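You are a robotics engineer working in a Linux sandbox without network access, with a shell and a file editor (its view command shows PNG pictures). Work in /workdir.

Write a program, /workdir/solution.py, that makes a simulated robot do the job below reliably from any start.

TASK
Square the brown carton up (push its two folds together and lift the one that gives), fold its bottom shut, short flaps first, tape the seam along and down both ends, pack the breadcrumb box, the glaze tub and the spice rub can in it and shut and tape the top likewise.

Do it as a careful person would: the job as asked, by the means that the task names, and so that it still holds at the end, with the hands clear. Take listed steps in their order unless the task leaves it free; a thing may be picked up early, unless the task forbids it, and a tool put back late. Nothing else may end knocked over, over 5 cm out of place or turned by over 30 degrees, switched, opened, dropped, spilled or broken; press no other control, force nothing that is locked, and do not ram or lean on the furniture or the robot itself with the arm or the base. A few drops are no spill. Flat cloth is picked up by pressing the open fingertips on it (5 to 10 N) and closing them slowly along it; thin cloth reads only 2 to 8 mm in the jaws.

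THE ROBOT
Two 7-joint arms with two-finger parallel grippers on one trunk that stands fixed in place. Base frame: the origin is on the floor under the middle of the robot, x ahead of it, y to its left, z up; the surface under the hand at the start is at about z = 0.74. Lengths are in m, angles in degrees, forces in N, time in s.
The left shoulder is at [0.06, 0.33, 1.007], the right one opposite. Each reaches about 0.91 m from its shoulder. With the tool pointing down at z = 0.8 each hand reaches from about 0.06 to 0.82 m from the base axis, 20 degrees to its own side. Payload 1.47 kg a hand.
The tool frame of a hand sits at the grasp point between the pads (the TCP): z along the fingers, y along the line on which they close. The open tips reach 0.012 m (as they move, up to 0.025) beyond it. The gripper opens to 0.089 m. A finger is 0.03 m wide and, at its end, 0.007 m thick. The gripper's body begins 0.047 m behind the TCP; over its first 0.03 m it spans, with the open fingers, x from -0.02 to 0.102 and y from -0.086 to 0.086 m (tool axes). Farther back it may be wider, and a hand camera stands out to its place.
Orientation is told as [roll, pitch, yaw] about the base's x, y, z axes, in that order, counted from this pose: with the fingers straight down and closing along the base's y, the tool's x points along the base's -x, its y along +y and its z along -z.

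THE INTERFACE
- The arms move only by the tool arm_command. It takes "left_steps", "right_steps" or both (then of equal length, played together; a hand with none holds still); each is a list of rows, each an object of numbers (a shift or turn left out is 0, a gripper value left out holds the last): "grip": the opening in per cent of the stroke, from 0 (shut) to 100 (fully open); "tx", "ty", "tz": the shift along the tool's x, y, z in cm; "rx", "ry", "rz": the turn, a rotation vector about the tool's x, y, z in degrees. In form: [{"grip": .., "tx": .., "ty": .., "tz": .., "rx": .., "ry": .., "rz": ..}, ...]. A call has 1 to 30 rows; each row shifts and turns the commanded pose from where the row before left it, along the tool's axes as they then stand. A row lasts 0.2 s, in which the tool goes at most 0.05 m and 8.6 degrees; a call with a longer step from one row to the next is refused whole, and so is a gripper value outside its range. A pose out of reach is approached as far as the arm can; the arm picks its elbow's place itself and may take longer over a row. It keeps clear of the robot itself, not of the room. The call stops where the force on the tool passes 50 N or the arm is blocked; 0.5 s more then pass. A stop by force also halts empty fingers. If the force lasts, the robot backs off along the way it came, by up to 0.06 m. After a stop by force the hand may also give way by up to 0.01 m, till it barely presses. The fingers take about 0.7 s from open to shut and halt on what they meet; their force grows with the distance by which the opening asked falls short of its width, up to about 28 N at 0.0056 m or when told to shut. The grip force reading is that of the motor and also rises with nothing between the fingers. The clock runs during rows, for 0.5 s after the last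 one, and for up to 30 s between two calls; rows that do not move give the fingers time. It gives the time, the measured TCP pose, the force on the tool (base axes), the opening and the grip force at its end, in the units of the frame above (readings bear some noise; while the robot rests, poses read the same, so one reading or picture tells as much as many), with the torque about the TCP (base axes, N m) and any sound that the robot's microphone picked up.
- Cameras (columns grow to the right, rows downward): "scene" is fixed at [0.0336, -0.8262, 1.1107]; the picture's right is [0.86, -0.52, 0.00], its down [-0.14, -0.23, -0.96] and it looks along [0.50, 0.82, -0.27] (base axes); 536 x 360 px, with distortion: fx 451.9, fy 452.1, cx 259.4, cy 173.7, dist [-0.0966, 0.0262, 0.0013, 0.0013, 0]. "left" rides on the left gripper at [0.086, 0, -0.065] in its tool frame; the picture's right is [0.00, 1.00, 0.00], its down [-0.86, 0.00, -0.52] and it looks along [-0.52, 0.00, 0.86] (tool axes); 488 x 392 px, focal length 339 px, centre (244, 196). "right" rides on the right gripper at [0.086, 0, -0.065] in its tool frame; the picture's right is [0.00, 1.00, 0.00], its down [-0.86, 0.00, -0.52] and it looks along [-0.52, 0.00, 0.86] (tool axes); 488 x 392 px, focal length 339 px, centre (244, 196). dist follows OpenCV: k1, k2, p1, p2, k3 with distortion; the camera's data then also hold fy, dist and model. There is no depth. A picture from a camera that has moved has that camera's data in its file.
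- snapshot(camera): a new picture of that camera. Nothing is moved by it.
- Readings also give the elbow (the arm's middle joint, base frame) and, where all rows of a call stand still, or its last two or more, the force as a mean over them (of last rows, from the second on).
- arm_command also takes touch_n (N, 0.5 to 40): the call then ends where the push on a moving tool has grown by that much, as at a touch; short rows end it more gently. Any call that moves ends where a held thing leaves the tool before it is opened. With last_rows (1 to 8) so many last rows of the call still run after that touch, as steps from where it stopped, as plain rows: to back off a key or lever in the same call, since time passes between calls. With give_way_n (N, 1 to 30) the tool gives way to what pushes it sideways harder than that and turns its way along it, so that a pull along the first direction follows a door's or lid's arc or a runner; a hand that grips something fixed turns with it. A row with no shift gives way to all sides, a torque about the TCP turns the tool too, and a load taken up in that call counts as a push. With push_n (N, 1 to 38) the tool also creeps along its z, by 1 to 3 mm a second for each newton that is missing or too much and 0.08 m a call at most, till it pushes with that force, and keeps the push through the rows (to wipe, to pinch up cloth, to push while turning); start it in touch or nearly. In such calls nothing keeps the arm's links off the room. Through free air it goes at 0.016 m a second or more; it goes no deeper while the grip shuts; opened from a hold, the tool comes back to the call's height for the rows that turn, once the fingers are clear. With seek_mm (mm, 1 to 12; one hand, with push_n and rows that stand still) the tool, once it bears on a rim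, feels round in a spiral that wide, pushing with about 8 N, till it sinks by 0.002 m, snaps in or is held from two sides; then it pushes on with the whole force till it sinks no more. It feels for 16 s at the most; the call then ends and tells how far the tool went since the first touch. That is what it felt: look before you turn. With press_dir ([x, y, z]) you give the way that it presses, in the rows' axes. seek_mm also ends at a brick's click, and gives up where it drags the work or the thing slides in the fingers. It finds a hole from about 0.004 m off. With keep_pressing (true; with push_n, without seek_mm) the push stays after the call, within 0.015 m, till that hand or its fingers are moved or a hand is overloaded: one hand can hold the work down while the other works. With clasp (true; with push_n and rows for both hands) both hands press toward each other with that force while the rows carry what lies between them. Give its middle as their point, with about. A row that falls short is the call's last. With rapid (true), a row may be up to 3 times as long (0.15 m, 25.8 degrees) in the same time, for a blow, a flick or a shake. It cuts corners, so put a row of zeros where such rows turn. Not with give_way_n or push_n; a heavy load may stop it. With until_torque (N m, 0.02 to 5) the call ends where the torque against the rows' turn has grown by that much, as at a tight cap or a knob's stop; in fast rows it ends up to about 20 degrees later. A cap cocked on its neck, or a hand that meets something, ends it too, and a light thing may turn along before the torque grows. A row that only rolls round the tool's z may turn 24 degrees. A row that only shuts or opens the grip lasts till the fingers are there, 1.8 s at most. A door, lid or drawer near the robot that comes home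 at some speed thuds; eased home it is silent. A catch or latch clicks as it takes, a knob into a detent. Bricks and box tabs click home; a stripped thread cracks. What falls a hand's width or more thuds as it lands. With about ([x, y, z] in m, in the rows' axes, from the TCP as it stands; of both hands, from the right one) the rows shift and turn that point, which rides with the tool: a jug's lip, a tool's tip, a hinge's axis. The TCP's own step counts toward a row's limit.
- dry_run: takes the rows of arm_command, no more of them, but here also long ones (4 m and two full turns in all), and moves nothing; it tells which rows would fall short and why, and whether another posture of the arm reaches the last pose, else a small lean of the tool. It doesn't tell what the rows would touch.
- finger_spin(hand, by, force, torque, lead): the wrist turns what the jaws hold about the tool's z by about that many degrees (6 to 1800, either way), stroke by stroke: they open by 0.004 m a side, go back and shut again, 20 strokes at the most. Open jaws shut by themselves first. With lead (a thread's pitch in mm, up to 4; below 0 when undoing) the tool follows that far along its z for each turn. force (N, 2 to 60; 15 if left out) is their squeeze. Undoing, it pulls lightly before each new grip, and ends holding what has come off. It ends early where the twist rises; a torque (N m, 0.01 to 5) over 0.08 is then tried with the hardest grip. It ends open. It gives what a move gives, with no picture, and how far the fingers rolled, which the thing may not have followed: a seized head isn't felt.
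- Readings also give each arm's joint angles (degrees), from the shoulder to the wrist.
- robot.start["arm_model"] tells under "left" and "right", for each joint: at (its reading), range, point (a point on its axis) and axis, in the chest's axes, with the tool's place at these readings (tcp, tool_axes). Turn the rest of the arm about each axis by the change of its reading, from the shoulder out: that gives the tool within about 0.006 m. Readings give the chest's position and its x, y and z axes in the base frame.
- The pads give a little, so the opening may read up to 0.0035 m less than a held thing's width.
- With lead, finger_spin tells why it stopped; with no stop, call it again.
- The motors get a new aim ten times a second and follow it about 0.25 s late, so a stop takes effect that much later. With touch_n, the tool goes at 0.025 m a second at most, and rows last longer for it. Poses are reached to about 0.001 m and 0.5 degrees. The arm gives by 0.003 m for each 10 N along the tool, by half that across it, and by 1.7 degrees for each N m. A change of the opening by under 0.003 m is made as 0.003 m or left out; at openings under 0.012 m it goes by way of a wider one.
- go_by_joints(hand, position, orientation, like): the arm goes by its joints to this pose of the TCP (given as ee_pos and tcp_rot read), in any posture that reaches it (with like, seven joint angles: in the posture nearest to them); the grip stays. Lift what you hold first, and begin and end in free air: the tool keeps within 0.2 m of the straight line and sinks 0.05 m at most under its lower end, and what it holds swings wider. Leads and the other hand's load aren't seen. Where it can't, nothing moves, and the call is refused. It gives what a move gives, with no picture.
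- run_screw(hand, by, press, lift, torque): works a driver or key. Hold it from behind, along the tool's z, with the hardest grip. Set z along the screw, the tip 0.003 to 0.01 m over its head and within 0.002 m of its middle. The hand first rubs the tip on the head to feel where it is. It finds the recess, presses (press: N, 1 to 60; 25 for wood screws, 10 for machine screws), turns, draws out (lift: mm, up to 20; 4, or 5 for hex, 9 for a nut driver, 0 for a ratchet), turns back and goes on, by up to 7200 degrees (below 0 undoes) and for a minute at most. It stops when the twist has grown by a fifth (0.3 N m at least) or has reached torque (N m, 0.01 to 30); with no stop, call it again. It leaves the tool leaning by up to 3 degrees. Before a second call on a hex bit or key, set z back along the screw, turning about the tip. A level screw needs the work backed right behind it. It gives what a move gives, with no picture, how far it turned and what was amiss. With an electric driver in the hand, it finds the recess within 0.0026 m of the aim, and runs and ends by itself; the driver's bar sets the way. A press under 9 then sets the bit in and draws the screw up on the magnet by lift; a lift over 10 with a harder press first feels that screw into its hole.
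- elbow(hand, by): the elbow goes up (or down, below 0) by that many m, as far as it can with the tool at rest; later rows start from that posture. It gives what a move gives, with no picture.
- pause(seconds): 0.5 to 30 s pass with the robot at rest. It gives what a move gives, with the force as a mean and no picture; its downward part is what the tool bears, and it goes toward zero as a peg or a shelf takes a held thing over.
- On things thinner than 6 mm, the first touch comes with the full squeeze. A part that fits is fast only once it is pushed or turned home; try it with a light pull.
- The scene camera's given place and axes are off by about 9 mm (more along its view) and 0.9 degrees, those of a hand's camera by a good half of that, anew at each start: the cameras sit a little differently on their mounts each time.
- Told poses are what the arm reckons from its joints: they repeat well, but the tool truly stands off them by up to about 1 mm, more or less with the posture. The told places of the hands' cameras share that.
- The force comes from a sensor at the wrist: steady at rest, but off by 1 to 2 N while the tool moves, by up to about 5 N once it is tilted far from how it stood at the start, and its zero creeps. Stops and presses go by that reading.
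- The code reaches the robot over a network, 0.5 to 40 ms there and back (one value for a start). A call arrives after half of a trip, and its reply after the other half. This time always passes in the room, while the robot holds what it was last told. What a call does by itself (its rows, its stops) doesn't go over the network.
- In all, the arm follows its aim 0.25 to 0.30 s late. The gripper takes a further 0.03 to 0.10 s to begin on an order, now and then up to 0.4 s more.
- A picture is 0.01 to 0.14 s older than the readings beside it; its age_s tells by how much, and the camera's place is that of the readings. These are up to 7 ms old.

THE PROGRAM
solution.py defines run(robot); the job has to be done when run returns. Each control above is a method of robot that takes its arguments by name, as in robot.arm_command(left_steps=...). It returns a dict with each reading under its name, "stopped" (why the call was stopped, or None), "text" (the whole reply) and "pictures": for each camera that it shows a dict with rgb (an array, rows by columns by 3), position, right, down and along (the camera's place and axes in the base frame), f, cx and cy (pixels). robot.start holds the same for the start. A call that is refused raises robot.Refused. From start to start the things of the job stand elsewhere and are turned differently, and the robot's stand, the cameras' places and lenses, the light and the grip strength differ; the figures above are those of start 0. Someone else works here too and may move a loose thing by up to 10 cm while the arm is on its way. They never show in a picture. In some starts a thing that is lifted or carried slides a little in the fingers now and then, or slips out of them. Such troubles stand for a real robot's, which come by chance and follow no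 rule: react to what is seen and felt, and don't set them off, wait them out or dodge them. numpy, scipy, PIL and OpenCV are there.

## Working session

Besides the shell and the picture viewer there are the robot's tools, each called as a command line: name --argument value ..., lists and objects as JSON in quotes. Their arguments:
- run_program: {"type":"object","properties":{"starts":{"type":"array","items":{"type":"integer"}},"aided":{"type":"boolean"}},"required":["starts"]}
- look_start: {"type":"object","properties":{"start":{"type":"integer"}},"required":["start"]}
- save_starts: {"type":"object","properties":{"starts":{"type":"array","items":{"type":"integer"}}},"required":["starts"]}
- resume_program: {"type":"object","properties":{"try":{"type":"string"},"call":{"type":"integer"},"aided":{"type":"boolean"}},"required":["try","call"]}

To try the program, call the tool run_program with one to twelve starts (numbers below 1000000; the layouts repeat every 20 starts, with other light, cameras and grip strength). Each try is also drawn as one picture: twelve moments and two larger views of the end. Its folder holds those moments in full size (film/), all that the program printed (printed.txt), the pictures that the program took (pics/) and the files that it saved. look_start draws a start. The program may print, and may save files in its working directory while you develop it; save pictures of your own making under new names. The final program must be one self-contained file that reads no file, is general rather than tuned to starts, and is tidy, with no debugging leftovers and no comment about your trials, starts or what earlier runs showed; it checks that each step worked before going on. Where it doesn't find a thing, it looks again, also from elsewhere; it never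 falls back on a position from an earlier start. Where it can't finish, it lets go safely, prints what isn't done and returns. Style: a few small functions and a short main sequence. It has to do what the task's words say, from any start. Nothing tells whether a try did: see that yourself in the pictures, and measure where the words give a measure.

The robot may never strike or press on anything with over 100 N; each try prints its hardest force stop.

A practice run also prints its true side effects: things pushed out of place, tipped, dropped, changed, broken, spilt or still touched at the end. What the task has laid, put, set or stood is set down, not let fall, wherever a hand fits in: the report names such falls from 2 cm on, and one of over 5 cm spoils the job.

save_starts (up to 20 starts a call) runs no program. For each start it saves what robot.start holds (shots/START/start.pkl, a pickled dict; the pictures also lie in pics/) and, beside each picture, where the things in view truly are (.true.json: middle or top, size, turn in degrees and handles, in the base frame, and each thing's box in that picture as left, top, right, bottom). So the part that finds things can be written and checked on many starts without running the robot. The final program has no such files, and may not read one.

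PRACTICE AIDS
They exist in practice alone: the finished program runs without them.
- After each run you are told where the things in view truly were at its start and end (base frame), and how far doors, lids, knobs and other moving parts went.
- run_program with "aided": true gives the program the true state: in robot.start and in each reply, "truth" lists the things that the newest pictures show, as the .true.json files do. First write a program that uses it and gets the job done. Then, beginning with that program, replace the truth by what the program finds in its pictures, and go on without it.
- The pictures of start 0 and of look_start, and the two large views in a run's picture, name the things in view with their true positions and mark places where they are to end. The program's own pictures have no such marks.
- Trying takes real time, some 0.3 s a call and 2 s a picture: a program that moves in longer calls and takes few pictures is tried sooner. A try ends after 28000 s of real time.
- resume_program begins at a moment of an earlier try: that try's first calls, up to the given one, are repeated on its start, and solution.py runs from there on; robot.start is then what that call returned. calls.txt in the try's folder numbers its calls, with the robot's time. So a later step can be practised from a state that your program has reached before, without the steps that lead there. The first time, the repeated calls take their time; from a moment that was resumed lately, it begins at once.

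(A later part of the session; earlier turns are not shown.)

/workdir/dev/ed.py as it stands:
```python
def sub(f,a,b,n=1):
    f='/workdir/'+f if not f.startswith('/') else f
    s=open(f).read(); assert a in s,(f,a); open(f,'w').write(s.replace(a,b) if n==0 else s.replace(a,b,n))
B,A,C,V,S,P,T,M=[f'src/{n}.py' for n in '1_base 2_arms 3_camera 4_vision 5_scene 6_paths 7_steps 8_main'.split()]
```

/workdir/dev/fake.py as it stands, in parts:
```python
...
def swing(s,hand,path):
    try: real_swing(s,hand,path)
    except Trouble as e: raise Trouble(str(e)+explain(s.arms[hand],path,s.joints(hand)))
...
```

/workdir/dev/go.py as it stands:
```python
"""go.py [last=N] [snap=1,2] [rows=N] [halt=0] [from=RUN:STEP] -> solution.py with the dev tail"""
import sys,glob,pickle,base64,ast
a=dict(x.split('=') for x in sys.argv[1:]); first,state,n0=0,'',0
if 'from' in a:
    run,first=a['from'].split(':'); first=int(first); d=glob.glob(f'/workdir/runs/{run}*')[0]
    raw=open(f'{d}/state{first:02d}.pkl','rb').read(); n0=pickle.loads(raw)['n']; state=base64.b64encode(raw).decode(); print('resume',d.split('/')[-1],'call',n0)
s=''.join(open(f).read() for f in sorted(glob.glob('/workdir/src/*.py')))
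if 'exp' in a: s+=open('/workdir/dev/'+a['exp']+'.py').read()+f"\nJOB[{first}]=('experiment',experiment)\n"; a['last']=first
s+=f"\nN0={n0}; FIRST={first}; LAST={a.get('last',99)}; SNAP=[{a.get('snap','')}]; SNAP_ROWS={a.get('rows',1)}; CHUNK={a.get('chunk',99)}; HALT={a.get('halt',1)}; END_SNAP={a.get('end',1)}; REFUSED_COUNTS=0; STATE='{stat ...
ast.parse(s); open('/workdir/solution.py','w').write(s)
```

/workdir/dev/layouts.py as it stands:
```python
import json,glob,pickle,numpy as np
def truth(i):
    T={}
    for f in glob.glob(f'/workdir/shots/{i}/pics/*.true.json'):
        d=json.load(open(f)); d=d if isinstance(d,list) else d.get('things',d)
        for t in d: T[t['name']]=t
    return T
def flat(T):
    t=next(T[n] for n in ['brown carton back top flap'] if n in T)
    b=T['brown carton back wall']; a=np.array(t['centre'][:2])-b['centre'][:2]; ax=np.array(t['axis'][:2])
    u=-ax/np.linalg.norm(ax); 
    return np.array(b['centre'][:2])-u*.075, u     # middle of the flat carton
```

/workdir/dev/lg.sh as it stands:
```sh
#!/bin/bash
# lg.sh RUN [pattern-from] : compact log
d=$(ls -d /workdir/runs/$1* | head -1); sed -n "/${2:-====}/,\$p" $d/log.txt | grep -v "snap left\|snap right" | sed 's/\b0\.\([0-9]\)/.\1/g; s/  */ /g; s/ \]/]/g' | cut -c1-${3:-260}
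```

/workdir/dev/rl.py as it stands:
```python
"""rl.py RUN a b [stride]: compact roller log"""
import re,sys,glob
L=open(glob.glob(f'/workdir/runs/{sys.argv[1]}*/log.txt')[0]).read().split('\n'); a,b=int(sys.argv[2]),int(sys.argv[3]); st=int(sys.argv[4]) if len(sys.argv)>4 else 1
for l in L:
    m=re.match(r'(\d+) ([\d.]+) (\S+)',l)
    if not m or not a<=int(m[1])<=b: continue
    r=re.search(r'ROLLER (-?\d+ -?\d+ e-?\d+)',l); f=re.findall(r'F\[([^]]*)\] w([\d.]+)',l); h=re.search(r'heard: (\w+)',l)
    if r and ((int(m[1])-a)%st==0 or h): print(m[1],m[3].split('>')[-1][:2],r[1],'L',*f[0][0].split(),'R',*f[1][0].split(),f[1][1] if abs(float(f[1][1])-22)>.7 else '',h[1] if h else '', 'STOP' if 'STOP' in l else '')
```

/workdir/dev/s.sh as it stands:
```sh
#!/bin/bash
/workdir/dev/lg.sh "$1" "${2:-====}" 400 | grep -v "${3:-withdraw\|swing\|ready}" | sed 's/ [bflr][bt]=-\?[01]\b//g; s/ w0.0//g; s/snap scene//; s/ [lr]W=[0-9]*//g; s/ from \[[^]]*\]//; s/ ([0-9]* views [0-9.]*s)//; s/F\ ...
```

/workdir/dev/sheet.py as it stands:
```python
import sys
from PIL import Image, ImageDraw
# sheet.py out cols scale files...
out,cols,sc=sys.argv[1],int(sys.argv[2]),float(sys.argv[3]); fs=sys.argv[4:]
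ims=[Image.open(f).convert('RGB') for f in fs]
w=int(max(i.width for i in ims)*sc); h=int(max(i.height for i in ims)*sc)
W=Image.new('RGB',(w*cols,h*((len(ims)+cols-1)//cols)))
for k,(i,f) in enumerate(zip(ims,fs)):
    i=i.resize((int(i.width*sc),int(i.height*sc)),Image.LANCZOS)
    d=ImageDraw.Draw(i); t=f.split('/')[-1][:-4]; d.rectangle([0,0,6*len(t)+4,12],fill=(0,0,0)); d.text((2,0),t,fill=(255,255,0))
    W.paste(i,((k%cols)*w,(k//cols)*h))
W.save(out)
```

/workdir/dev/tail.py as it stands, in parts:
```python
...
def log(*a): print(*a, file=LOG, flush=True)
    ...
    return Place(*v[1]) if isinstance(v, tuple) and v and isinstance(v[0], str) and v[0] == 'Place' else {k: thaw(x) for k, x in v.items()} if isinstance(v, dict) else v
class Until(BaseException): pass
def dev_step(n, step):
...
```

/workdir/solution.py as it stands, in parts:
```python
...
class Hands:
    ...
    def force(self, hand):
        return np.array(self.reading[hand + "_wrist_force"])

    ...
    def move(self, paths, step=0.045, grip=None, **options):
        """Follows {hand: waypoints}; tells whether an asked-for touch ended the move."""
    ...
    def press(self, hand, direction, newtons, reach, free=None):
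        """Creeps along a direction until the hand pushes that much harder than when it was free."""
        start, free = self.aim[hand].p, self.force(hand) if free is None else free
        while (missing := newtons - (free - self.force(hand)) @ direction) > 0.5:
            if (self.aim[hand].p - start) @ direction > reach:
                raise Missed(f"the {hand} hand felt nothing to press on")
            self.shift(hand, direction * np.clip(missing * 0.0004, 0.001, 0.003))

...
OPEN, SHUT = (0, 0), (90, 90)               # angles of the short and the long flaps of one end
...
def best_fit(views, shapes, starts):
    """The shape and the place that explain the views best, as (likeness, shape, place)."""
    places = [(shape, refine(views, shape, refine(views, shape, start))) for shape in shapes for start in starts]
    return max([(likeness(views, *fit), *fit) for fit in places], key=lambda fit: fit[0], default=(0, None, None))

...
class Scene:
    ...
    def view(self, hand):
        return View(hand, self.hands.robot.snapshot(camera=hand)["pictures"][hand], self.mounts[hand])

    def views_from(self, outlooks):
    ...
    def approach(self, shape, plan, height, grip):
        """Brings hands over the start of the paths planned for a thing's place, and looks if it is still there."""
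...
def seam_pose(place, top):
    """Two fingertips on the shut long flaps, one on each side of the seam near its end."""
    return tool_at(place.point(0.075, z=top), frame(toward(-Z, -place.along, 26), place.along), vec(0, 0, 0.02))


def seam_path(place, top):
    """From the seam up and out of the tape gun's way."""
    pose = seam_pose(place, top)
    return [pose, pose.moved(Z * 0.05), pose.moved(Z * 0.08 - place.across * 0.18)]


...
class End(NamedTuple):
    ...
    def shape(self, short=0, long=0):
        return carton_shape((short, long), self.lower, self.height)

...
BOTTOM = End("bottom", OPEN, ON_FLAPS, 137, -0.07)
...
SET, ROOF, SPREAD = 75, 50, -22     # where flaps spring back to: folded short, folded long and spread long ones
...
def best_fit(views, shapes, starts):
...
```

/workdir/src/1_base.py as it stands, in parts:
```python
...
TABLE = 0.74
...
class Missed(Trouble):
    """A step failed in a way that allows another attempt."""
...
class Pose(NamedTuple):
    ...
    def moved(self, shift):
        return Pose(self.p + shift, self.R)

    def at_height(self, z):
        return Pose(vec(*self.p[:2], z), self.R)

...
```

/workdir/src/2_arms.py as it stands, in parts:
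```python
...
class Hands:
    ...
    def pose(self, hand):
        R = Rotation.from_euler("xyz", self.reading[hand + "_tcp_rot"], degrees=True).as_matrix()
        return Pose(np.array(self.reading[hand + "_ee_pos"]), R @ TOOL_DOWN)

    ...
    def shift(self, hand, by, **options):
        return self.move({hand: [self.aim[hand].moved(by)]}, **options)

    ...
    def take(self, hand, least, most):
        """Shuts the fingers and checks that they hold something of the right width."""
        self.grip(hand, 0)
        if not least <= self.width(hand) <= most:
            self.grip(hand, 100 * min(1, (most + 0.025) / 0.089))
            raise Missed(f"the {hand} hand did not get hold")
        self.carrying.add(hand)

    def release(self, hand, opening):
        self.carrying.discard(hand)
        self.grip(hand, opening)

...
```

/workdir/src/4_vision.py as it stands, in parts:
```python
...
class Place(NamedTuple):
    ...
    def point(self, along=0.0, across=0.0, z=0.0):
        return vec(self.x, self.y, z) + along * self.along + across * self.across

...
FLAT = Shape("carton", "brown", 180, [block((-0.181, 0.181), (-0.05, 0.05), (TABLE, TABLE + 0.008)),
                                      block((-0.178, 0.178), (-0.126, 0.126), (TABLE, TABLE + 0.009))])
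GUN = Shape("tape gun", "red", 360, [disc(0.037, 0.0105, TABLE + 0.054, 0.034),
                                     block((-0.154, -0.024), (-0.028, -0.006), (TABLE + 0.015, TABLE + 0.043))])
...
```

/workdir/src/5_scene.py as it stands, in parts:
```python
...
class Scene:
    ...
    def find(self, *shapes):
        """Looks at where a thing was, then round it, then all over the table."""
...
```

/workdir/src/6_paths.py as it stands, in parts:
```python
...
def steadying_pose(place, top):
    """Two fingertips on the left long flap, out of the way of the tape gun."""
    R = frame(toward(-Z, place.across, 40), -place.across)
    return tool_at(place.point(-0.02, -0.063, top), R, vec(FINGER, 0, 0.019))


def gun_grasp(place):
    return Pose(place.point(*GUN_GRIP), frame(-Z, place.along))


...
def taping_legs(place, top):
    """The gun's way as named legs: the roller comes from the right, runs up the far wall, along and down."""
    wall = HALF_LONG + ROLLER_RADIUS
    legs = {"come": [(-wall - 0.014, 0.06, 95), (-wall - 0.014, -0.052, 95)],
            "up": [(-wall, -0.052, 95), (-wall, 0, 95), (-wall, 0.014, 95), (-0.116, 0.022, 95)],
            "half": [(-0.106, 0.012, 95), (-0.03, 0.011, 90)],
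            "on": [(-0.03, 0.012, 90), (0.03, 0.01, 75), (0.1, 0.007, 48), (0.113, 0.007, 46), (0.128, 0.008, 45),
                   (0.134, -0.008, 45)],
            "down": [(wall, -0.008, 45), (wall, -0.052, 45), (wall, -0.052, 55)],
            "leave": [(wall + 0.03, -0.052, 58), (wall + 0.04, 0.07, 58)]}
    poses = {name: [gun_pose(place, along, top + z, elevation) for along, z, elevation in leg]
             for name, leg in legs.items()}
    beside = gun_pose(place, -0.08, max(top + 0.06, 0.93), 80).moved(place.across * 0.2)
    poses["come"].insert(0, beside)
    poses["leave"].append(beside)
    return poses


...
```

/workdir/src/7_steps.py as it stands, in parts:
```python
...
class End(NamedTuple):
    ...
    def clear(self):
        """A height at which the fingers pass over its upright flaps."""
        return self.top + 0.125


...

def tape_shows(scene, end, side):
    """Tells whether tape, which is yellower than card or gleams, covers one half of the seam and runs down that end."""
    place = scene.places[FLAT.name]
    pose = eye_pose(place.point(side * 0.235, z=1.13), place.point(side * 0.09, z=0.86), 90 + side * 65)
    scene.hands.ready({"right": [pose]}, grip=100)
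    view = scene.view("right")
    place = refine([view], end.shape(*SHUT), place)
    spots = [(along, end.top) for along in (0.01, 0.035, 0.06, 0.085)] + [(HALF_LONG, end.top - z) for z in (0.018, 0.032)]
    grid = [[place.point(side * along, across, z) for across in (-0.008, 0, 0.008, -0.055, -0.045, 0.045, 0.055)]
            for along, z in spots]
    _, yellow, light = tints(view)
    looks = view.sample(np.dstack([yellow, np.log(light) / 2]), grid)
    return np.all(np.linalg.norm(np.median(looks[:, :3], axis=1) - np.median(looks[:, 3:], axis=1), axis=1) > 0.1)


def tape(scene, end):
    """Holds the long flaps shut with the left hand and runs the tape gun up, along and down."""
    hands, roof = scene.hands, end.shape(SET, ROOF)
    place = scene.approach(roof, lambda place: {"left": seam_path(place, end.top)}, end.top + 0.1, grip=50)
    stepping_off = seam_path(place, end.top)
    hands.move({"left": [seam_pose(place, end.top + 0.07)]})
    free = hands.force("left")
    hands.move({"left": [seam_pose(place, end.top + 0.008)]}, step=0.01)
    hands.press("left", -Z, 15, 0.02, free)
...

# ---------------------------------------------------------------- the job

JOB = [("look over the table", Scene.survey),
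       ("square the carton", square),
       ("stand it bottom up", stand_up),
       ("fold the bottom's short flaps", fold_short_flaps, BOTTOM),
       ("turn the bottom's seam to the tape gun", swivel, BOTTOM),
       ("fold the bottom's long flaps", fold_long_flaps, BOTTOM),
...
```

```bash
cd /workdir && n=$(grep -n "steady\|go_by" runs/050_start13/log.txt | head -0); python3 dev/rl.py 050 215 275 2 | grep -v " ta "; grep "TAPE\|FIT" runs/050_start13/log.txt | cut -c1-150; ls runs/050_start13/tape*; python3 dev/sheet.py tmp/a.png 2 1 runs/050_start13/tape*.png
```

```text
223 ro -24 15 e89 L -2.1 1.2 14.2 R 0.3 0.1 5.1   
225 ro -15 15 e86 L -2.2 1.3 14.2 R 1. -0.1 6.9  rip 
227 ro -5 15 e83 L -2.3 1.3 14.6 R 1.2 -0.2 8.9   
228 ro -1 15 e81 L -2.1 1.4 14.4 R 1.3 -0.3 9.  rip 
229 ro 4 14 e80 L -2.3 1.6 14.2 R 1.2 0. 8.6   
231 ro 14 14 e77 L -2.1 1. 14.3 R 1.5 0. 9.   
232 ro 18 14 e75 L -2.1 1.2 14.2 R 1.3 0.6 8.7  rip 
233 ro 25 14 e74 L -2.4 1.4 14.8 R 0.9 0.2 7.   
235 ro 31 14 e70 L -2.3 1.3 14.6 R 0.2 -0.6 11.1   
237 ro 37 13 e65 L -1.9 0.9 14.1 R 1.7 0.1 11.3  rip 
239 ro 44 12 e61 L -2.5 1.3 14.4 R 1.7 -0.1 11.3   
241 ro 53 12 e58 L -2.1 1. 14.2 R 1.5 0.3 11.4   
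242 ro 58 12 e56 L -2.3 1.2 14.5 R 1.6 -0.2 10.8  rip 
243 ro 64 11 e55 L -2. 1. 14.1 R 1.3 0.1 9.6   
245 ro 73 11 e51 L -2.5 1. 14.3 R 1.5 -0.1 7.5   
247 ro 85 11 e48 L -2.4 1.2 14.2 R 0.8 -0.8 5.7   
249 ro 97 11 e46 L -2.7 1.6 14.9 R 0.1 -0.2 3.3   
251 ro 117 6 e46 L -2.3 1.1 14.4 R -2.8 -0.5 1.2   
253 ro 127 2 e44 L -2.4 1.3 14.6 R 0. -0.1 -4.   
255 ro 132 -10 e45 L -2.8 1.6 14.8 R -0.2 -0.6 -3.8   
257 sh 126 -10 e45 L -2.5 1.4 14.7 R 0.1 -0.6 -4.1   
259 sh 124 -11 e45 L -2.3 1.4 14.5 R -2.5 -0.8 -3.8   
261 sh 123 -11 e46 L -2.2 1.1 14.3 R -4.9 -1.3 -2.9   
263 sh 121 -11 e46 L -1.1 1.8 14. R -5.3 -1.7 -3.   
265 sh 120 -12 e46 L -0.5 1.8 13.9 R -6.1 -1.2 -2.8   
267 ro 120 -31 e46 L -0.4 1.6 13.7 R -4.8 -1.1 -2.9   
269 ro 120 -50 e46 L -0.3 1.6 13.6 R -4.6 -0.5 -2.5   
271 ro 120 -55 e50 L 0.1 1.1 13.4 R -6.3 -1.5 -1.5  snap 
273 ro 121 -55 e56 L 1.2 1.2 12.9 R -7.4 -1.5 -1.4   
   FIT#1 tape>approach carton[0/1] 0.68 [   0.501   -0.116 -173.65 ] from [   0.498   -0.113 -173.345] (1 views 0.1s) TRUE  mid=[ 0.499 -0.112  0.866]
   FIT#2 tape>approach tape gun[0/1] 0.84 [ 0.575 -0.454 -1.532] from [ 0.577 -0.454 -1.142] (1 views 0.0s) TRUE [0.579, -0.453, 0.769] yaw=-1.0 tilt=
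   FIT#3 tape>find>identify carton[0/2] 0.85 [   0.501   -0.125 -170.818] from [   0.498   -0.113 -173.345] (2 views 0.2s) TRUE  mid=[ 0.502 -0.123  0
   FIT#4 tape>find>identify carton[0/1] 0.85 [   0.501   -0.125 -170.697] from [   0.697   -0.542 -203.345] (2 views 0.7s) TRUE  mid=[ 0.502 -0.123  0
   FIT#5 tape>find>identify carton[0/1] 0.82 [   0.499   -0.124 -170.259] from [   0.693   -0.533 -203.345] (2 views 0.3s) TRUE  mid=[ 0.502 -0.123  0
   TAPE#6 [0.21 0.2  0.19 0.01 0.03 0.03]
   TAPE#7 [0.61 0.6  0.59 0.57 0.41 0.39]
runs/050_start13/tape06.png
runs/050_start13/tape07.png
```

View /workdir/tmp/a.png

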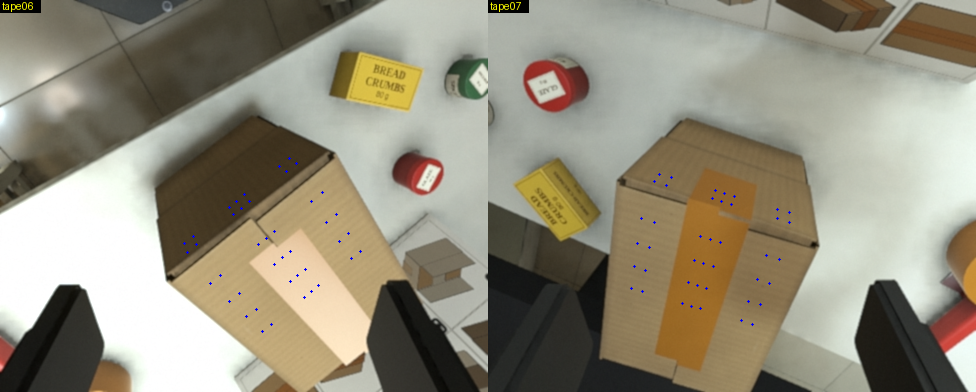

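```bash
cd /workdir && python3 dev/go.py from=048_start13:6 last=6 snap=6 rows=2 chunk=8
```

```text
resume 048_start13 call 128
```

resume_program --try "048_start13" --call 128 --aided true

```text
start 13: the program ran to its end; ended at 359 s after 143 calls; force stops 0; side effects: none; picture: runs/051_start13/film.png
truly, at the start (base frame, m): brown carton middle [0.485, -0.113, 0.742], turned -83.0 degrees; breadcrumb box middle [0.422, 0.082, 0.76], turned 53.0 degrees; brown carton inside top [0.441, -0.118, 0.818], turned -83.0 degrees; glaze tub middle [0.575, 0.11, 0.761], turned 133.0 degrees; spice rub can middle [0.486, 0.219, 0.758], turned 28.0 degrees; brown carton back bottom flap middle [0.414, -0.272, 0.751], turned to 0.0 degrees (shut 90.0, open 0.0); brown carton back wall middle [0.502, -0.262, 0.751], turned to 178.0 degrees (shut 90.0, open 0.0); brown carton front bottom flap middle [0.397, -0.123, 0.742], turned to 0.0 degrees (shut 90.0, open 0.0); brown carton left bottom flap middle [0.398, -0.093, 0.748], turned to 0.0 degrees (shut 90.0, open 0.0); brown carton left wall middle [0.482, -0.083, 0.748], turned to 2.0 degrees (shut 90.0, open 0.0); brown carton left top flap middle [0.566, -0.074, 0.748], turned to 0.0 degrees (shut 90.0, open 0.0); brown carton back top flap middle [0.591, -0.252, 0.751], turned to 0.0 degrees (shut 90.0, open 0.0); brown carton front top flap middle [0.574, -0.103, 0.742], turned to 0.0 degrees (shut 90.0, open 0.0); red tape gun middle [0.579, -0.453, 0.769], turned -1.0 degrees
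truly, at the end (base frame, m): brown carton middle [0.494, -0.044, 0.866], turned -170.0 degrees; breadcrumb box middle [0.422, 0.082, 0.76], turned 53.0 degrees; brown carton inside top [0.508, -0.119, 0.911], turned -170.0 degrees; glaze tub middle [0.575, 0.11, 0.761], turned 133.0 degrees; spice rub can middle [0.486, 0.219, 0.758], turned 28.0 degrees; brown carton left bottom flap middle [0.572, -0.106, 0.913], turned to 89.9 degrees (shut 90.0, open 0.0); brown carton left wall middle [0.61, -0.101, 0.866], turned to 87.6 degrees (shut 90.0, open 0.0); brown carton back bottom flap middle [0.509, -0.159, 0.917], turned to 90.0 degrees (shut 90.0, open 0.0); brown carton front bottom flap middle [0.501, -0.082, 0.917], turned to 90.2 degrees (shut 90.0, open 0.0); brown carton back wall middle [0.516, -0.196, 0.866], turned to 92.4 degrees (shut 90.0, open 0.0); brown carton right bottom flap middle [0.437, -0.134, 0.913], turned to 89.9 degrees (shut 90.0, open 0.0); brown carton left top flap middle [0.61, -0.101, 0.782], turned to 0.0 degrees (shut 90.0, open 0.0); carton leaflet middle [0.812, -0.056, 0.873], turned -78.0 degrees; brown carton right wall middle [0.4, -0.14, 0.866], turned to 87.6 degrees (shut 90.0, open 0.0); brown carton back top flap middle [0.515, -0.195, 0.778], turned to 1.3 degrees (shut 90.0, open 0.0); brown carton front top flap middle [0.494, -0.044, 0.778], turned to 0.4 degrees (shut 90.0, open 0.0)
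truly, parts that move: brown carton back bottom flap turns from 90 (shut) to 0 (open) degrees: 0 at the start, 0 to 90.3 on the way, 90 at the end; brown carton back wall turns from 90 (shut) to 0 (open) degrees: 178 at the start, 92.4 to 178 on the way, 92.4 at the end; brown carton front bottom flap turns from 90 (shut) to 0 (open) degrees: 0 at the start, 0 to 90.3 on the way, 90.2 at the end; brown carton left bottom flap turns from 90 (shut) to 0 (open) degrees: 0 at the start, 0 to 90 on the way, 89.9 at the end; brown carton left wall turns from 90 (shut) to 0 (open) degrees: 2 at the start, 2 to 87.6 on the way, 87.6 at the end; brown carton left top flap turns from 90 (shut) to 0 (open) degrees: 0 at the start, 0 to 0 on the way, 0 at the end; brown carton back top flap turns from 90 (shut) to 0 (open) degrees: 0 at the start, 0 to 2.3 on the way, 1.3 at the end; brown carton front top flap turns from 90 (shut) to 0 (open) degrees: 0 at the start, -0.7 to 1 on the way, 0.4 at the end
!! 6 Missed('the tape on the bottom is not whole')
```

```bash
cd /workdir && cat > dev/tl.py <<'E'
"""tl.py RUN [a b]: taping log with the carton's true place"""
import re,sys,glob
L=open(glob.glob(f'/workdir/runs/{sys.argv[1]}*/log.txt')[0]).read().split('\n'); a,b=(int(sys.argv[2]),int(sys.argv[3])) if len(sys.argv)>3 else (0,99999); last=None; o=''
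for l in L:
    m=re.match(r'(\d+) ([\d.]+) (\S+)',l)
    s=re.match(r'(\d+) snap scene\s+mid=\[ *(\S+) +(\S+) .*yaw=(\S+)',l)
    if s and a<=int(s[1])<=b and s.groups()[1:]!=last: last=s.groups()[1:]; print('      TRUE',*last,*re.findall(r'[bf][bt]=\d\d+',l))
    if 'TAPE' in l or l.startswith('!!'): print(l[:120])
    if not m or not a<=int(m[1])<=b or not ('>tape' in l or ' tape' in l) or re.search('find|approach|withdraw|ready|swing',m[3]): continue
    r=re.search(r'ROLLER (-?\d+ -?\d+ e-?\d+)',l); f=re.findall(r'F\[([^]]*)\] w([\d.]+)',l); h=re.search(r'heard: ([\w, ]+)',l)
    if 'shift' in m[3] and not h and 'STOP' not in l: continue
    print(m[1],m[3].split('>')[-1][:2],'L' if ' left=' in l else 'R',r[1] if r else '','|',*f[0][0].split(),'|',*f[1][0].split(),f[1][1] if 23<float(f[1][1])<40 else '',h[1] if h else '', 'STOP' if 'STOP' in l else '')
E
python3 dev/tl.py 051
```

```text
133 ta L  | -0.7 -0.2 -1. | -0.5 -0.8 -0.5   
134 ta L  | -1.1 -1. 6.7 | -0.6 -1. -0.3   
      TRUE 0.499 -0.12 -170.0 bb=89 fb=90
143 ta R  | -0.6 0.4 14. | -0.6 -0.8 0.   
      TRUE 0.499 -0.121 -170.0 bb=90 fb=90
145 ta R  | -0.5 0. 13.6 | -0.5 -0.8 0.3   
146 gr R  | -0.6 0. 13.6 | 0.9 -0.8 -0.4   
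147 ta R  | -0.6 0.6 14. | -0.5 -0.9 -4.6   
149 ta R  | -0.3 0.1 13.6 | -0.5 -0.9 -4.   
      TRUE 0.5 -0.122 -170.0 bb=90 fb=90
151 ta R  | -0.5 -0.3 13.5 | -0.3 -1.3 -3.8   
153 ta R  | -0.8 -0.4 14. | -0.5 -1.2 -3.8   
155 ta R  | -0.4 0. 13.8 | -0.8 -0.5 -3.6   
173 ro R -115 -15 e94 | -4.1 0.7 14.7 | 4.6 0.6 -4.6  rip 
      TRUE 0.498 -0.122 -170.0 bb=90 fb=90
175 ro R -104 22 e95 | -0.7 -0.4 13.6 | -0.2 -0.5 -3.7  rip 
      TRUE 0.499 -0.122 -170.0 bb=90 fb=90
180 sh R -104 15 e95 | -0.7 -0.3 13.6 | 0.3 -0.4 2.9  rip 
181 ro R -71 15 e93 | -0.8 -0.3 13.6 | 0.9 -0.4 5.2  rip 
183 ro R -39 15 e91 | -1. 0.1 14. | 1.3 -0.1 5.8  rip 
185 ro R -31 15 e90 | -0.9 -0.2 13.6 | 1.3 -0.4 5.9  rip 
187 ta L  | -0.8 -0.6 -1.1 | -0.5 -0.2 -1.4   STOP
      TRUE 0.499 -0.12 -170.0 bb=90 fb=90
189 ta L  | -1.1 -0.7 -0.8 | -0.2 -0.5 -4.1   
192 ta L  | -0.9 1. 0.4 | -0.2 -0.8 -3.6   
194 ta L  | -0.7 0.7 0.3 | -0.3 -0.7 -3.8   
202 ro R -10 15 e85 | -2.8 1.5 15.4 | 0.2 -0.2 8.5  rip 
      TRUE 0.5 -0.122 -170.0 bb=90 fb=90
204 ro R 9 15 e78 | -2.6 1.2 15. | 0.6 -0.1 9.3  rip 
206 ro R 29 15 e72 | -2.8 1.4 15.4 | 0.8 -0.4 9.9  rip 
208 ro R 38 14 e65 | -2.8 1.2 15.5 | 0.8 0.1 12.9  rip 
210 ro R 54 13 e58 | -2.6 1.5 15.1 | 1.3 -0.1 10.7   
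212 ro R 75 11 e52 | -2.8 1.6 15.1 | 1. -0.4 6.8  rip, rip 
214 ro R 98 11 e46 | -2.4 1. 14.8 | 0.6 -0.7 3.6  rip 
216 ro R 124 6 e45 | -2.9 1.5 15.3 | -0.6 -0.5 -4.1   
218 ro R 133 -9 e45 | -2.8 1.7 15.4 | -0.2 0. -3.3   
232 ro R 118 -52 e46 | 0.2 0.6 13.8 | -6.5 -1.3 -1.4   
      TRUE 0.502 -0.121 -170.0 bb=90 fb=90
234 ro R 119 -55 e56 | 2.1 0.9 12.9 | -9.7 -2. 0.7  snap 
      TRUE 0.506 -0.12 -170.0 bb=90 fb=90
236 ta R  | 1.4 1.3 13.2 | -0.1 -0.5 -4.   
238 ta R  | 0.5 1.7 13.3 | -0.2 -0.5 -3.7   
240 ta R  | -0.1 2.2 13.9 | 0. -0.6 -4.1   
242 ta R  | 0.8 1. 12.9 | 0. -0.7 -4.6   
      TRUE 0.506 -0.121 -170.0 bb=90 fb=90
244 ta R  | 0.5 1.5 13.5 | -0.4 -1.1 -4.2   
      TRUE 0.506 -0.12 -170.0 bb=90 fb=90
246 ta R  | 0.2 1.7 13.6 | -0.3 -0.5 -4.   
      TRUE 0.506 -0.121 -170.0 bb=90 fb=90
248 ta R  | -0.4 1.4 2.7 | 0.1 -0.6 -2.7   STOP
      TRUE 0.505 -0.12 -170.0 bb=90 fb=90
250 gr R  | -0.5 1.5 2.7 | -0.1 -0.6 -0.2   
   TAPE#6 [0.21 0.2  0.18 0.17 0.03 0.02]
   TAPE#7 [0.62 0.6  0.58 0.56 0.4  0.38]
!!!! Missed('the tape on the bottom is not whole') 
```

```bash
cd /workdir && for r in 038_start0 047_start0 048_start1 048_start2 048_start7 048_start13; do echo "== $r"; grep -h "tape>approach carton\|tape>find>identify carton\[./2\]\|TAPE#\|^!!!!" runs/$r/log.txt | sed 's/(.* views [0-9.]*s)//; s/tilt.*//; s/  */ /g' | cut -c1-170;  grep -h "roll" runs/$r/log.txt | grep -o "^[0-9]*\|right=[0-9]*\|heard: .*" | tr '\n' ' ' | sed 's/[0-9]* right=1 //g; s/heard: //g; s/right=/n/g'; echo; done; grep -n '"down"\|"on"' -A1 runs/038_start0/solution.py runs/048_start1/solution.py | cut -c1-190
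```

```text
== 038_start0
 FIT#1 tape>approach carton[0/1] 0.65 [ 0.398 -0.119 -158.599] from [ 0.396 -0.118 -159.501] TRUE mid=[ 0.398 -0.12 0.866] yaw=-159.0 
 FIT#3 tape>find>identify carton[0/2] 0.84 [ 0.4 -0.121 -157.776] from [ 0.396 -0.118 -159.501] TRUE mid=[ 0.402 -0.121 0.866] yaw=-157.0 
203 n10 rip, rip rip 209 n15 rip, rip 225 n30 rip, rip, rip 227 n15 rip, rip rip 242 n14 rip, snap 
== 047_start0
 FIT#9 tape>approach carton[0/1] 0.82 [ 0.384 -0.112 -163.744] from [ 0.388 -0.11 -162.036] TRUE mid=[ 0.389 -0.11 0.792] yaw=-163.0 
 FIT#11 tape>find>identify carton[0/2] 0.93 [ 0.396 -0.109 -160.554] from [ 0.388 -0.11 -162.036] TRUE mid=[ 0.398 -0.109 0.792] yaw=-162.0 
rip 522 n10 snap, rip, rip 527 n12 rip, rip 529 n3 rip 544 n12 rip, rip 546 n12 rip 548 n6 rip 550 n12 rip, rip 552 n3 rip 567 n12 snap 569 n2 
== 048_start1
 FIT#26 tape>approach carton[0/1] 0.69 [ 0.437 -0.108 -167.291] from [ 0.429 -0.105 -165.947] TRUE mid=[ 0.433 -0.107 0.866] yaw=-166.0 
!!!! Missed('the left hand felt nothing to press on') 
187 n10 rip, rip 195 n15 
== 048_start2
 FIT#19 tape>approach carton[0/1] 0.60 [ 0.393 -0.079 -159.593] from [ 0.389 -0.079 -159.892] TRUE mid=[ 0.389 -0.083 0.866] yaw=-159.0 
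!!!! Trouble('the arm was stopped: stopped (right hand): the force on the tool passed its limit at 58 N (the readings are from after the stop) (hand on the other arm); th
161 n10 rip, rip rip 164 n15 rip, rip 
== 048_start7
 FIT#20 tape>approach carton[0/1] 0.65 [ 0.373 -0.071 -158.452] from [ 0.37 -0.07 -157.645] TRUE mid=[ 0.373 -0.071 0.866] yaw=-157.0 
!!!! Trouble('the arm was stopped: stopped in row 4 (left hand): the force on the tool passed its limit at 57 N (the readings are from after the stop) (hand on the other 
164 n10 rip, rip 169 n15 
== 048_start13
 FIT#19 tape>approach carton[0/1] 0.67 [ 0.501 -0.116 -173.912] from [ 0.498 -0.113 -173.345] TRUE mid=[ 0.499 -0.112 0.866] yaw=-172.0 
 FIT#21 tape>find>identify carton[0/2] 0.84 [ 0.508 -0.123 -171.311] from [ 0.498 -0.113 -173.345] TRUE mid=[ 0.508 -0.121 0.866] yaw=-169.0 
 TAPE#24 [-0.15 -0.14 -0.13 -0.12 0.01 -0. ]
 TAPE#25 [0.63 0.62 0.59 0.57 0.41 0.39]
!!!! Missed('the tape on the bottom is not whole') 
164 n10 rip, rip 167 n15 rip, rip 183 n30 rip, rip, rip 184 n14 rip, rip 198 n14 snap 
runs/038_start0/solution.py:368:        told = np.array([self.picture[key] for key in ("right", "down", "along")])
runs/038_start0/solution.py-369-        self.position = self.picture["position"] + mount[:3] @ told
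--
runs/038_start0/solution.py:887:            "on": [(0.03, 0.012, 75), (0.1, 0.012, 48)],
runs/038_start0/solution.py-888-            "round": [(0.112, 0.012, 47), (0.124, 0.008, 46), (0.129, -0.002, 45), (0.129, -0.014, 45)],
runs/038_start0/solution.py:889:            "down": [(wall, -0.06, 45), (wall, -0.06, 55)],
runs/038_start0/solution.py-890-            "leave": [(wall + 0.03, -0.06, 58), (wall + 0.04, 0.07, 58)]}
--
runs/038_start0/solution.py:1181:    roll(["on"], -Z, 6, 0.012)
runs/038_start0/solution.py-1182-    hands.move({"right": legs["round"]}, step=0.003)
runs/038_start0/solution.py:1183:    roll(["down"], -place.along, 7, 0.035)
runs/038_start0/solution.py-1184-    hands.move({"right": legs["leave"][:1]}, step=0.01)
--
runs/048_start1/solution.py:383:        told = np.array([self.picture[key] for key in ("right", "down", "along")])
runs/048_start1/solution.py-384-        self.position = self.picture["position"] + mount[:3] @ told
--
runs/048_start1/solution.py:922:            "on": [(0.03, 0.012, 75), (0.1, 0.012, 48)],
runs/048_start1/solution.py-923-            "round": [(0.112, 0.012, 47), (0.124, 0.008, 46), (0.129, -0.002, 45), (0.129, -0.014, 45)],
runs/048_start1/solution.py:924:            "down": [(wall, -0.06, 45), (wall, -0.06, 55)],
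runs/048_start1/solution.py-925-            "leave": [(wall + 0.03, -0.06, 58), (wall + 0.04, 0.07, 58)]}
--
runs/048_start1/solution.py:1273:    roll(["on"], -Z, 6, 0.012)
runs/048_start1/solution.py-1274-    hands.move({"right": legs["round"]}, step=0.003)
runs/048_start1/solution.py:1275:    roll(["down"], -place.along, 7, 0.035)
runs/048_start1/solution.py-1276-    hands.move({"right": legs["leave"][:1]}, step=0.01)
```

```bash
cd /workdir
cat > dev/x1.py <<'E'

def experiment(scene):
    end = BOTTOM
    hands, roof = scene.hands, end.shape(SET, ROOF)
    place = scene.approach(roof, lambda place: {"left": seam_path(place, end.top)}, end.top + 0.1, grip=50)
    hands.move({"left": [seam_pose(place, end.top + 0.07)]})
    free = hands.force("left")
    hands.move({"left": [seam_pose(place, end.top + 0.008)]}, step=0.01)
    hands.press("left", -Z, 15, 0.02, free)
    hands.holding_down.add("left")
    v = scene.view("left")
    best_fit([v], [end.shape(*SHUT)], [place])
    w = scene.views_from({"right": [((place.x + 0.02, place.y - 0.3, 1.2), (place.x, place.y), -60)]})
    best_fit(w, [end.shape(*SHUT)], [place])
    best_fit([v] + w, [end.shape(*SHUT)], [place])
E
for s in 13 1 2 7; do python3 dev/go.py from=048_start$s:6 exp=x1 end=0; cp solution.py tmp/sol$s.py; done; cp tmp/sol13.py solution.py
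```

```text
resume 048_start13 call 128
resume 048_start1 call 153
resume 048_start2 call 121
resume 048_start7 call 129
```

resume_program --try "048_start13" --call 128 --aided true

```text
start 13: the program ran to its end; ended at 223 s after 15 calls; force stops 0; side effects: kit carton front bottom is still touched; kit carton back bottom is still touched; picture: runs/052_start13/film.png
truly, at the start (base frame, m): brown carton middle [0.485, -0.113, 0.742], turned -83.0 degrees; breadcrumb box middle [0.422, 0.082, 0.76], turned 53.0 degrees; brown carton inside top [0.441, -0.118, 0.818], turned -83.0 degrees; glaze tub middle [0.575, 0.11, 0.761], turned 133.0 degrees; spice rub can middle [0.486, 0.219, 0.758], turned 28.0 degrees; brown carton back bottom flap middle [0.414, -0.272, 0.751], turned to 0.0 degrees (shut 90.0, open 0.0); brown carton back wall middle [0.502, -0.262, 0.751], turned to 178.0 degrees (shut 90.0, open 0.0); brown carton front bottom flap middle [0.397, -0.123, 0.742], turned to 0.0 degrees (shut 90.0, open 0.0); brown carton left bottom flap middle [0.398, -0.093, 0.748], turned to 0.0 degrees (shut 90.0, open 0.0); brown carton left wall middle [0.482, -0.083, 0.748], turned to 2.0 degrees (shut 90.0, open 0.0); brown carton left top flap middle [0.566, -0.074, 0.748], turned to 0.0 degrees (shut 90.0, open 0.0); brown carton back top flap middle [0.591, -0.252, 0.751], turned to 0.0 degrees (shut 90.0, open 0.0); brown carton front top flap middle [0.574, -0.103, 0.742], turned to 0.0 degrees (shut 90.0, open 0.0); red tape gun middle [0.579, -0.453, 0.769], turned -1.0 degrees
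truly, at the end (base frame, m): brown carton middle [0.491, -0.054, 0.866], turned -170.0 degrees; breadcrumb box middle [0.422, 0.082, 0.76], turned 53.0 degrees; brown carton inside top [0.504, -0.129, 0.911], turned -170.0 degrees; glaze tub middle [0.575, 0.11, 0.761], turned 133.0 degrees; spice rub can middle [0.486, 0.219, 0.758], turned 28.0 degrees; brown carton right bottom flap middle [0.434, -0.143, 0.913], turned to 90.0 degrees (shut 90.0, open 0.0); brown carton right wall middle [0.396, -0.149, 0.866], turned to 87.7 degrees (shut 90.0, open 0.0); brown carton front bottom flap middle [0.497, -0.092, 0.917], turned to 90.3 degrees (shut 90.0, open 0.0); brown carton back bottom flap middle [0.505, -0.169, 0.922], turned to 81.9 degrees (shut 90.0, open 0.0); brown carton back wall middle [0.512, -0.206, 0.866], turned to 92.3 degrees (shut 90.0, open 0.0); brown carton left bottom flap middle [0.569, -0.117, 0.913], turned to 90.0 degrees (shut 90.0, open 0.0); brown carton right top flap middle [0.396, -0.148, 0.781], turned to -0.0 degrees (shut 90.0, open 0.0); brown carton front top flap middle [0.49, -0.052, 0.778], turned to -3.2 degrees (shut 90.0, open 0.0); brown carton left wall middle [0.606, -0.111, 0.866], turned to 87.7 degrees (shut 90.0, open 0.0); brown carton back top flap middle [0.511, -0.202, 0.778], turned to 6.6 degrees (shut 90.0, open 0.0); brown carton left top flap middle [0.606, -0.111, 0.781], turned to 0.0 degrees (shut 90.0, open 0.0)
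truly, parts that move: brown carton back bottom flap turns from 90 (shut) to 0 (open) degrees: 0 at the start, 0 to 81.9 on the way, 81.9 at the end; brown carton back wall turns from 90 (shut) to 0 (open) degrees: 178 at the start, 92.3 to 178 on the way, 92.3 at the end; brown carton front bottom flap turns from 90 (shut) to 0 (open) degrees: 0 at the start, 0 to 90.3 on the way, 90.3 at the end; brown carton left bottom flap turns from 90 (shut) to 0 (open) degrees: 0 at the start, 0 to 90 on the way, 90 at the end; brown carton left wall turns from 90 (shut) to 0 (open) degrees: 2 at the start, 2 to 87.7 on the way, 87.7 at the end; brown carton left top flap turns from 90 (shut) to 0 (open) degrees: 0 at the start, 0 to 0 on the way, 0 at the end; brown carton back top flap turns from 90 (shut) to 0 (open) degrees: 0 at the start, 0 to 6.6 on the way, 6.6 at the end; brown carton front top flap turns from 90 (shut) to 0 (open) degrees: 0 at the start, -3.2 to 0.6 on the way, -3.2 at the end
```

```bash
cd /workdir && dev/s.sh 052 "====" | cut -c1-170; python3 dev/sheet.py tmp/a.png 3 1 runs/052_start13/fit01.jpg runs/052_start13/fit02.jpg runs/052_start13/fit03.jpg
```

```text
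==== 6 experiment (after call 128)
 FIT#1 experiment>approach carton[0/1] .69 [ .501 -.117 -173.909] TRUE mid=[ .499 -.112 .866] yaw=-172.0 tilt=90 bb=46 bW=93 fb=53 lb=89 rb=89
133 214.4 experiment l1 |L [.413 -.122 1.008] F[-.5 -.3 -1.4] w44.8 |R [.447 -.33 1.177] 
134 216.9 experiment l7 |L [.414 -.122 .949] F[-.2 .5 5.1] w35.2 |R [.447 -.33 1.177] 
135 217.7 experiment>press>shift l1 |L [.415 -.123 .947] F[-.5 1.6 8.5] w45.2 |R [.447 -.33 1.177] 
136 218.5 experiment>press>shift l1 |L [.415 -.123 .946] F[-.6 1.6 9.1] w45.2 |R [.447 -.33 1.177] 
137 219.2 experiment>press>shift l1 |L [.415 -.123 .945] F[-.6 2. 10.7] w45.6 |R [.447 -.33 1.177] 
138 220.0 experiment>press>shift l1 |L [.415 -.123 .945] F[-1. 2.1 11.5] w45.6 |R [.447 -.33 1.177] 
139 220.8 experiment>press>shift l1 |L [.415 -.123 .944] F[-.7 2.3 12.3] w46.0 |R [.447 -.33 1.177] 
140 221.6 experiment>press>shift l1 |L [.415 -.123 .944] F[-1.2 2.1 13.7] w46.0 |R [.447 -.33 1.177] 
 FIT#2 experiment carton[0/1] .87 [ .505 -.133 -171.177] TRUE mid=[ .502 -.13 .866] yaw=-170.0 tilt=90 bb=82 bt=6 bW=92 fb=90 ft=-3 lb=90 rb=90
 FIT#3 experiment carton[0/1] .95 [ .496 -.123 -172.884] TRUE mid=[ .502 -.13 .866] yaw=-170.0 tilt=90 bb=82 bt=7 bW=92 fb=90 ft=-3 lb=90 rb=90
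 FIT#4 experiment carton[0/1] .86 [ .501 -.133 -167.942] TRUE mid=[ .502 -.13 .866] yaw=-170.0 tilt=90 bb=82 bt=7 bW=92 fb=90 ft=-3 lb=90 rb=90
```

View /workdir/tmp/a.png

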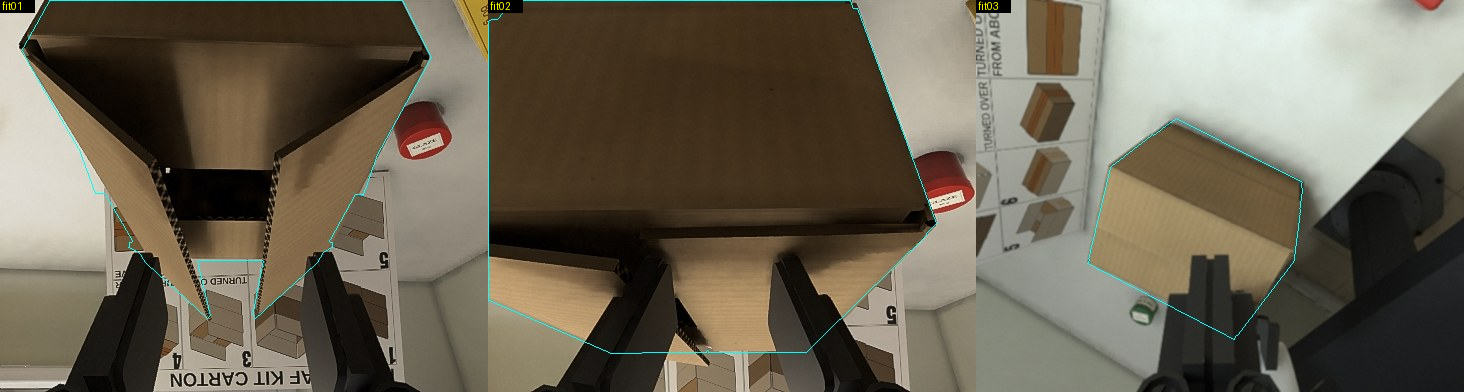

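```bash
cd /workdir && python3 - <<'E'
exec(open('dev/ed.py').read())
s=open(T).read()
a=s.index('def tape_shows'); b=s.index('# ---------------------------------------------------------------- the job')
shows=s[a:s.index('def tape(scene')]
new='''def hold_seam(scene, end):
    """Presses the long flaps shut with the left hand and tells where that leaves the seam."""
    hands = scene.hands
    place = scene.approach(end.shape(SET, ROOF), lambda place: {"left": seam_path(place, end.top)}, end.top + 0.1, grip=80)
    hands.move({"left": [seam_pose(place, end.top + 0.07)]})
    free = hands.force("left")
    hands.move({"left": [seam_pose(place, end.top + 0.008)]}, step=0.01)
    hands.press("left", -Z, 16, 0.02, free)
    hands.holding_down.add("left")
    seen = best_fit([scene.view("left")], [end.shape(*SHUT)], [place])[2]
    scene.places[FLAT.name] = Place(*place.point(0, (seen.point() - place.point()) @ place.across)[:2], seen.heading)
    return scene.places[FLAT.name]


def steady_carton(hands, place, end):
    """Moves the left hand from the seam to the edge of the top, where the tape gun passes it."""
    steady = steadying_pose(place, end.top)
    hands.move({"left": seam_path(place, end.top)[1:]}, step=0.03)
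    hands.swing("left", [steady.moved(Z * 0.08 - place.across * 0.16), steady])
    hands.move({"left": [steady.moved(Z * 0.04), steady.moved(Z * 0.008)]}, step=0.025, grip=60)
    hands.press("left", -Z, 14, 0.025)


def tape(scene, end):
    """Holds the long flaps shut with the left hand and runs the tape gun up, along and down."""
    hands = scene.hands
    place = hold_seam(scene, end)
    legs = taping_legs(place, end.top)

    def plan(gun):
        lift = [gun_grasp(gun), gun_grasp(gun).at_height(1)]
        return {"right": sum(legs.values(), lift) + lift[::-1]}

    grasp = gun_grasp(scene.approach(GUN, plan, TABLE + 0.15, grip=50))
    hands.move({"right": [grasp]}, step=0.015)
    hands.take("right", 0.017, 0.027)
    hands.move({"right": [grasp.at_height(1)] + legs["come"][:-1]}, step=0.035)
    hands.move({"right": legs["come"][-1:]}, step=0.02)

    def roll(name, push, newtons, reach):
        hands.press("right", push, newtons, reach, free)
        depth = (hands.aim["right"].p - legs[name][0].p) @ push
        hands.move({"right": [pose.moved(push * depth) for pose in legs[name][1:]]}, step=0.005)

    free = hands.force("right")
    roll("up", place.along, 6.5, 0.04)
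    roll("half", -Z, 6, 0.025)
    steady_carton(hands, place, end)
    roll("on", -Z, 6, 0.012)
    roll("down", -place.along, 6.5, 0.035)
    hands.move({"right": legs["leave"][:1]}, step=0.01)
    hands.move({"right": legs["leave"][1:] + [grasp.at_height(1), grasp.moved(Z * 0.02)]}, step=0.035)
    hands.move({"right": [grasp.moved(-Z * 0.01)]}, step=0.004, touch_n=4)
    hands.release("right", 50)
    hands.shift("left", Z * 0.05 - place.across * 0.03)
    hands.holding_down.clear()
    taped = end.shape(*SHUT)
    if scene.find(taped, end.shape(SET, ROOF)) is not taped:
        raise Missed(f"the tape on the {end.name} is not whole")


'''
open(T,'w').write(s[:a]+new+s[b:])
sub(P,'''(0.134, -0.008, 45)],
            "down": [(wall, -0.008, 45), (wall, -0.052, 45), (wall, -0.052, 55)],''','''(0.134, -0.012, 45)],
            "down": [(wall, -0.012, 45), (wall, -0.054, 45), (wall, -0.054, 53)],''')
sub(P,'''(wall + 0.03, -0.052, 58)''','''(wall + 0.03, -0.054, 56)''')
t=open('dev/tail.py').read()
t=t.replace("class Until(BaseException): pass", shows+"""real_tape = tape
def tape(scene, end):
    real_tape(scene, end)
    if SHOWS:
        for side in (1, -1):
            try: tape_shows(scene, end, side)
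            except Trouble as e: log('   TAPE view failed', e)
for n in (6, 17): JOB[n] = (JOB[n][0], tape, JOB[n][2]) if JOB[n][1] is real_tape else JOB[n]
class Until(BaseException): pass""")
open('dev/tail.py','w').write(t)
sub('dev/go.py',"REFUSED_COUNTS=0;","REFUSED_COUNTS=0; SHOWS={a.get('shows',1)};")
E
grep -n "tape" dev/fake.py | head; python3 dev/go.py from=048_start13:6 last=6 snap=6 rows=2 chunk=8
```

```text
49:    P={'carton':Place(*c,np.degrees(np.arctan2(u[1],u[0]))),'tape gun':tp('red tape gun') if 'red tape gun' in T else Place(*GUNS[i]),**{g.name:tp(g.name) for g in GOODS}}
resume 048_start13 call 128
```

resume_program --try "048_start13" --call 128 --aided true

```text
start 13: the program ran to its end; ended at 362 s after 146 calls; force stops 0; side effects: none; picture: runs/053_start13/film.png
truly, at the start (base frame, m): brown carton middle [0.485, -0.113, 0.742], turned -83.0 degrees; breadcrumb box middle [0.422, 0.082, 0.76], turned 53.0 degrees; brown carton inside top [0.441, -0.118, 0.818], turned -83.0 degrees; glaze tub middle [0.575, 0.11, 0.761], turned 133.0 degrees; spice rub can middle [0.486, 0.219, 0.758], turned 28.0 degrees; brown carton back bottom flap middle [0.414, -0.272, 0.751], turned to 0.0 degrees (shut 90.0, open 0.0); brown carton back wall middle [0.502, -0.262, 0.751], turned to 178.0 degrees (shut 90.0, open 0.0); brown carton front bottom flap middle [0.397, -0.123, 0.742], turned to 0.0 degrees (shut 90.0, open 0.0); brown carton left bottom flap middle [0.398, -0.093, 0.748], turned to 0.0 degrees (shut 90.0, open 0.0); brown carton left wall middle [0.482, -0.083, 0.748], turned to 2.0 degrees (shut 90.0, open 0.0); brown carton left top flap middle [0.566, -0.074, 0.748], turned to 0.0 degrees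 (shut 90.0, open 0.0); brown carton back top flap middle [0.591, -0.252, 0.751], turned to 0.0 degrees (shut 90.0, open 0.0); brown carton front top flap middle [0.574, -0.103, 0.742], turned to 0.0 degrees (shut 90.0, open 0.0); red tape gun middle [0.579, -0.453, 0.769], turned -1.0 degrees
truly, at the end (base frame, m): brown carton middle [0.495, -0.037, 0.866], turned -172.0 degrees; breadcrumb box middle [0.422, 0.082, 0.76], turned 53.0 degrees; brown carton inside top [0.506, -0.113, 0.911], turned -172.0 degrees; glaze tub middle [0.575, 0.11, 0.761], turned 133.0 degrees; spice rub can middle [0.486, 0.219, 0.758], turned 28.0 degrees; brown carton left bottom flap middle [0.57, -0.102, 0.913], turned to 90.0 degrees (shut 90.0, open 0.0); brown carton left wall middle [0.608, -0.099, 0.866], turned to 87.6 degrees (shut 90.0, open 0.0); brown carton back bottom flap middle [0.505, -0.152, 0.917], turned to 90.1 degrees (shut 90.0, open 0.0); brown carton front bottom flap middle [0.5, -0.075, 0.917], turned to 90.3 degrees (shut 90.0, open 0.0); brown carton back wall middle [0.51, -0.19, 0.866], turned to 92.4 degrees (shut 90.0, open 0.0); brown carton right bottom flap middle [0.435, -0.125, 0.913], turned to 90.0 degrees (shut 90.0, open 0.0); brown carton left top flap middle [0.608, -0.099, 0.782], turned to 0.0 degrees (shut 90.0, open 0.0); carton leaflet middle [0.812, -0.056, 0.873], turned -78.0 degrees; brown carton right wall middle [0.397, -0.129, 0.866], turned to 87.6 degrees (shut 90.0, open 0.0); brown carton back top flap middle [0.51, -0.189, 0.778], turned to 1.1 degrees (shut 90.0, open 0.0); brown carton front top flap middle [0.495, -0.037, 0.778], turned to -0.4 degrees (shut 90.0, open 0.0)
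truly, parts that move: brown carton back bottom flap turns from 90 (shut) to 0 (open) degrees: 0 at the start, 0 to 90.3 on the way, 90.1 at the end; brown carton back wall turns from 90 (shut) to 0 (open) degrees: 178 at the start, 92.4 to 178 on the way, 92.4 at the end; brown carton front bottom flap turns from 90 (shut) to 0 (open) degrees: 0 at the start, 0 to 90.3 on the way, 90.3 at the end; brown carton left bottom flap turns from 90 (shut) to 0 (open) degrees: 0 at the start, 0 to 90 on the way, 90 at the end; brown carton left wall turns from 90 (shut) to 0 (open) degrees: 2 at the start, 2 to 87.6 on the way, 87.6 at the end; brown carton left top flap turns from 90 (shut) to 0 (open) degrees: 0 at the start, 0 to 0 on the way, 0 at the end; brown carton back top flap turns from 90 (shut) to 0 (open) degrees: 0 at the start, 0 to 2.3 on the way, 1.1 at the end; brown carton front top flap turns from 90 (shut) to 0 (open) degrees: 0 at the start, -1.4 to 0.9 on the way, -0.4 at the end
```

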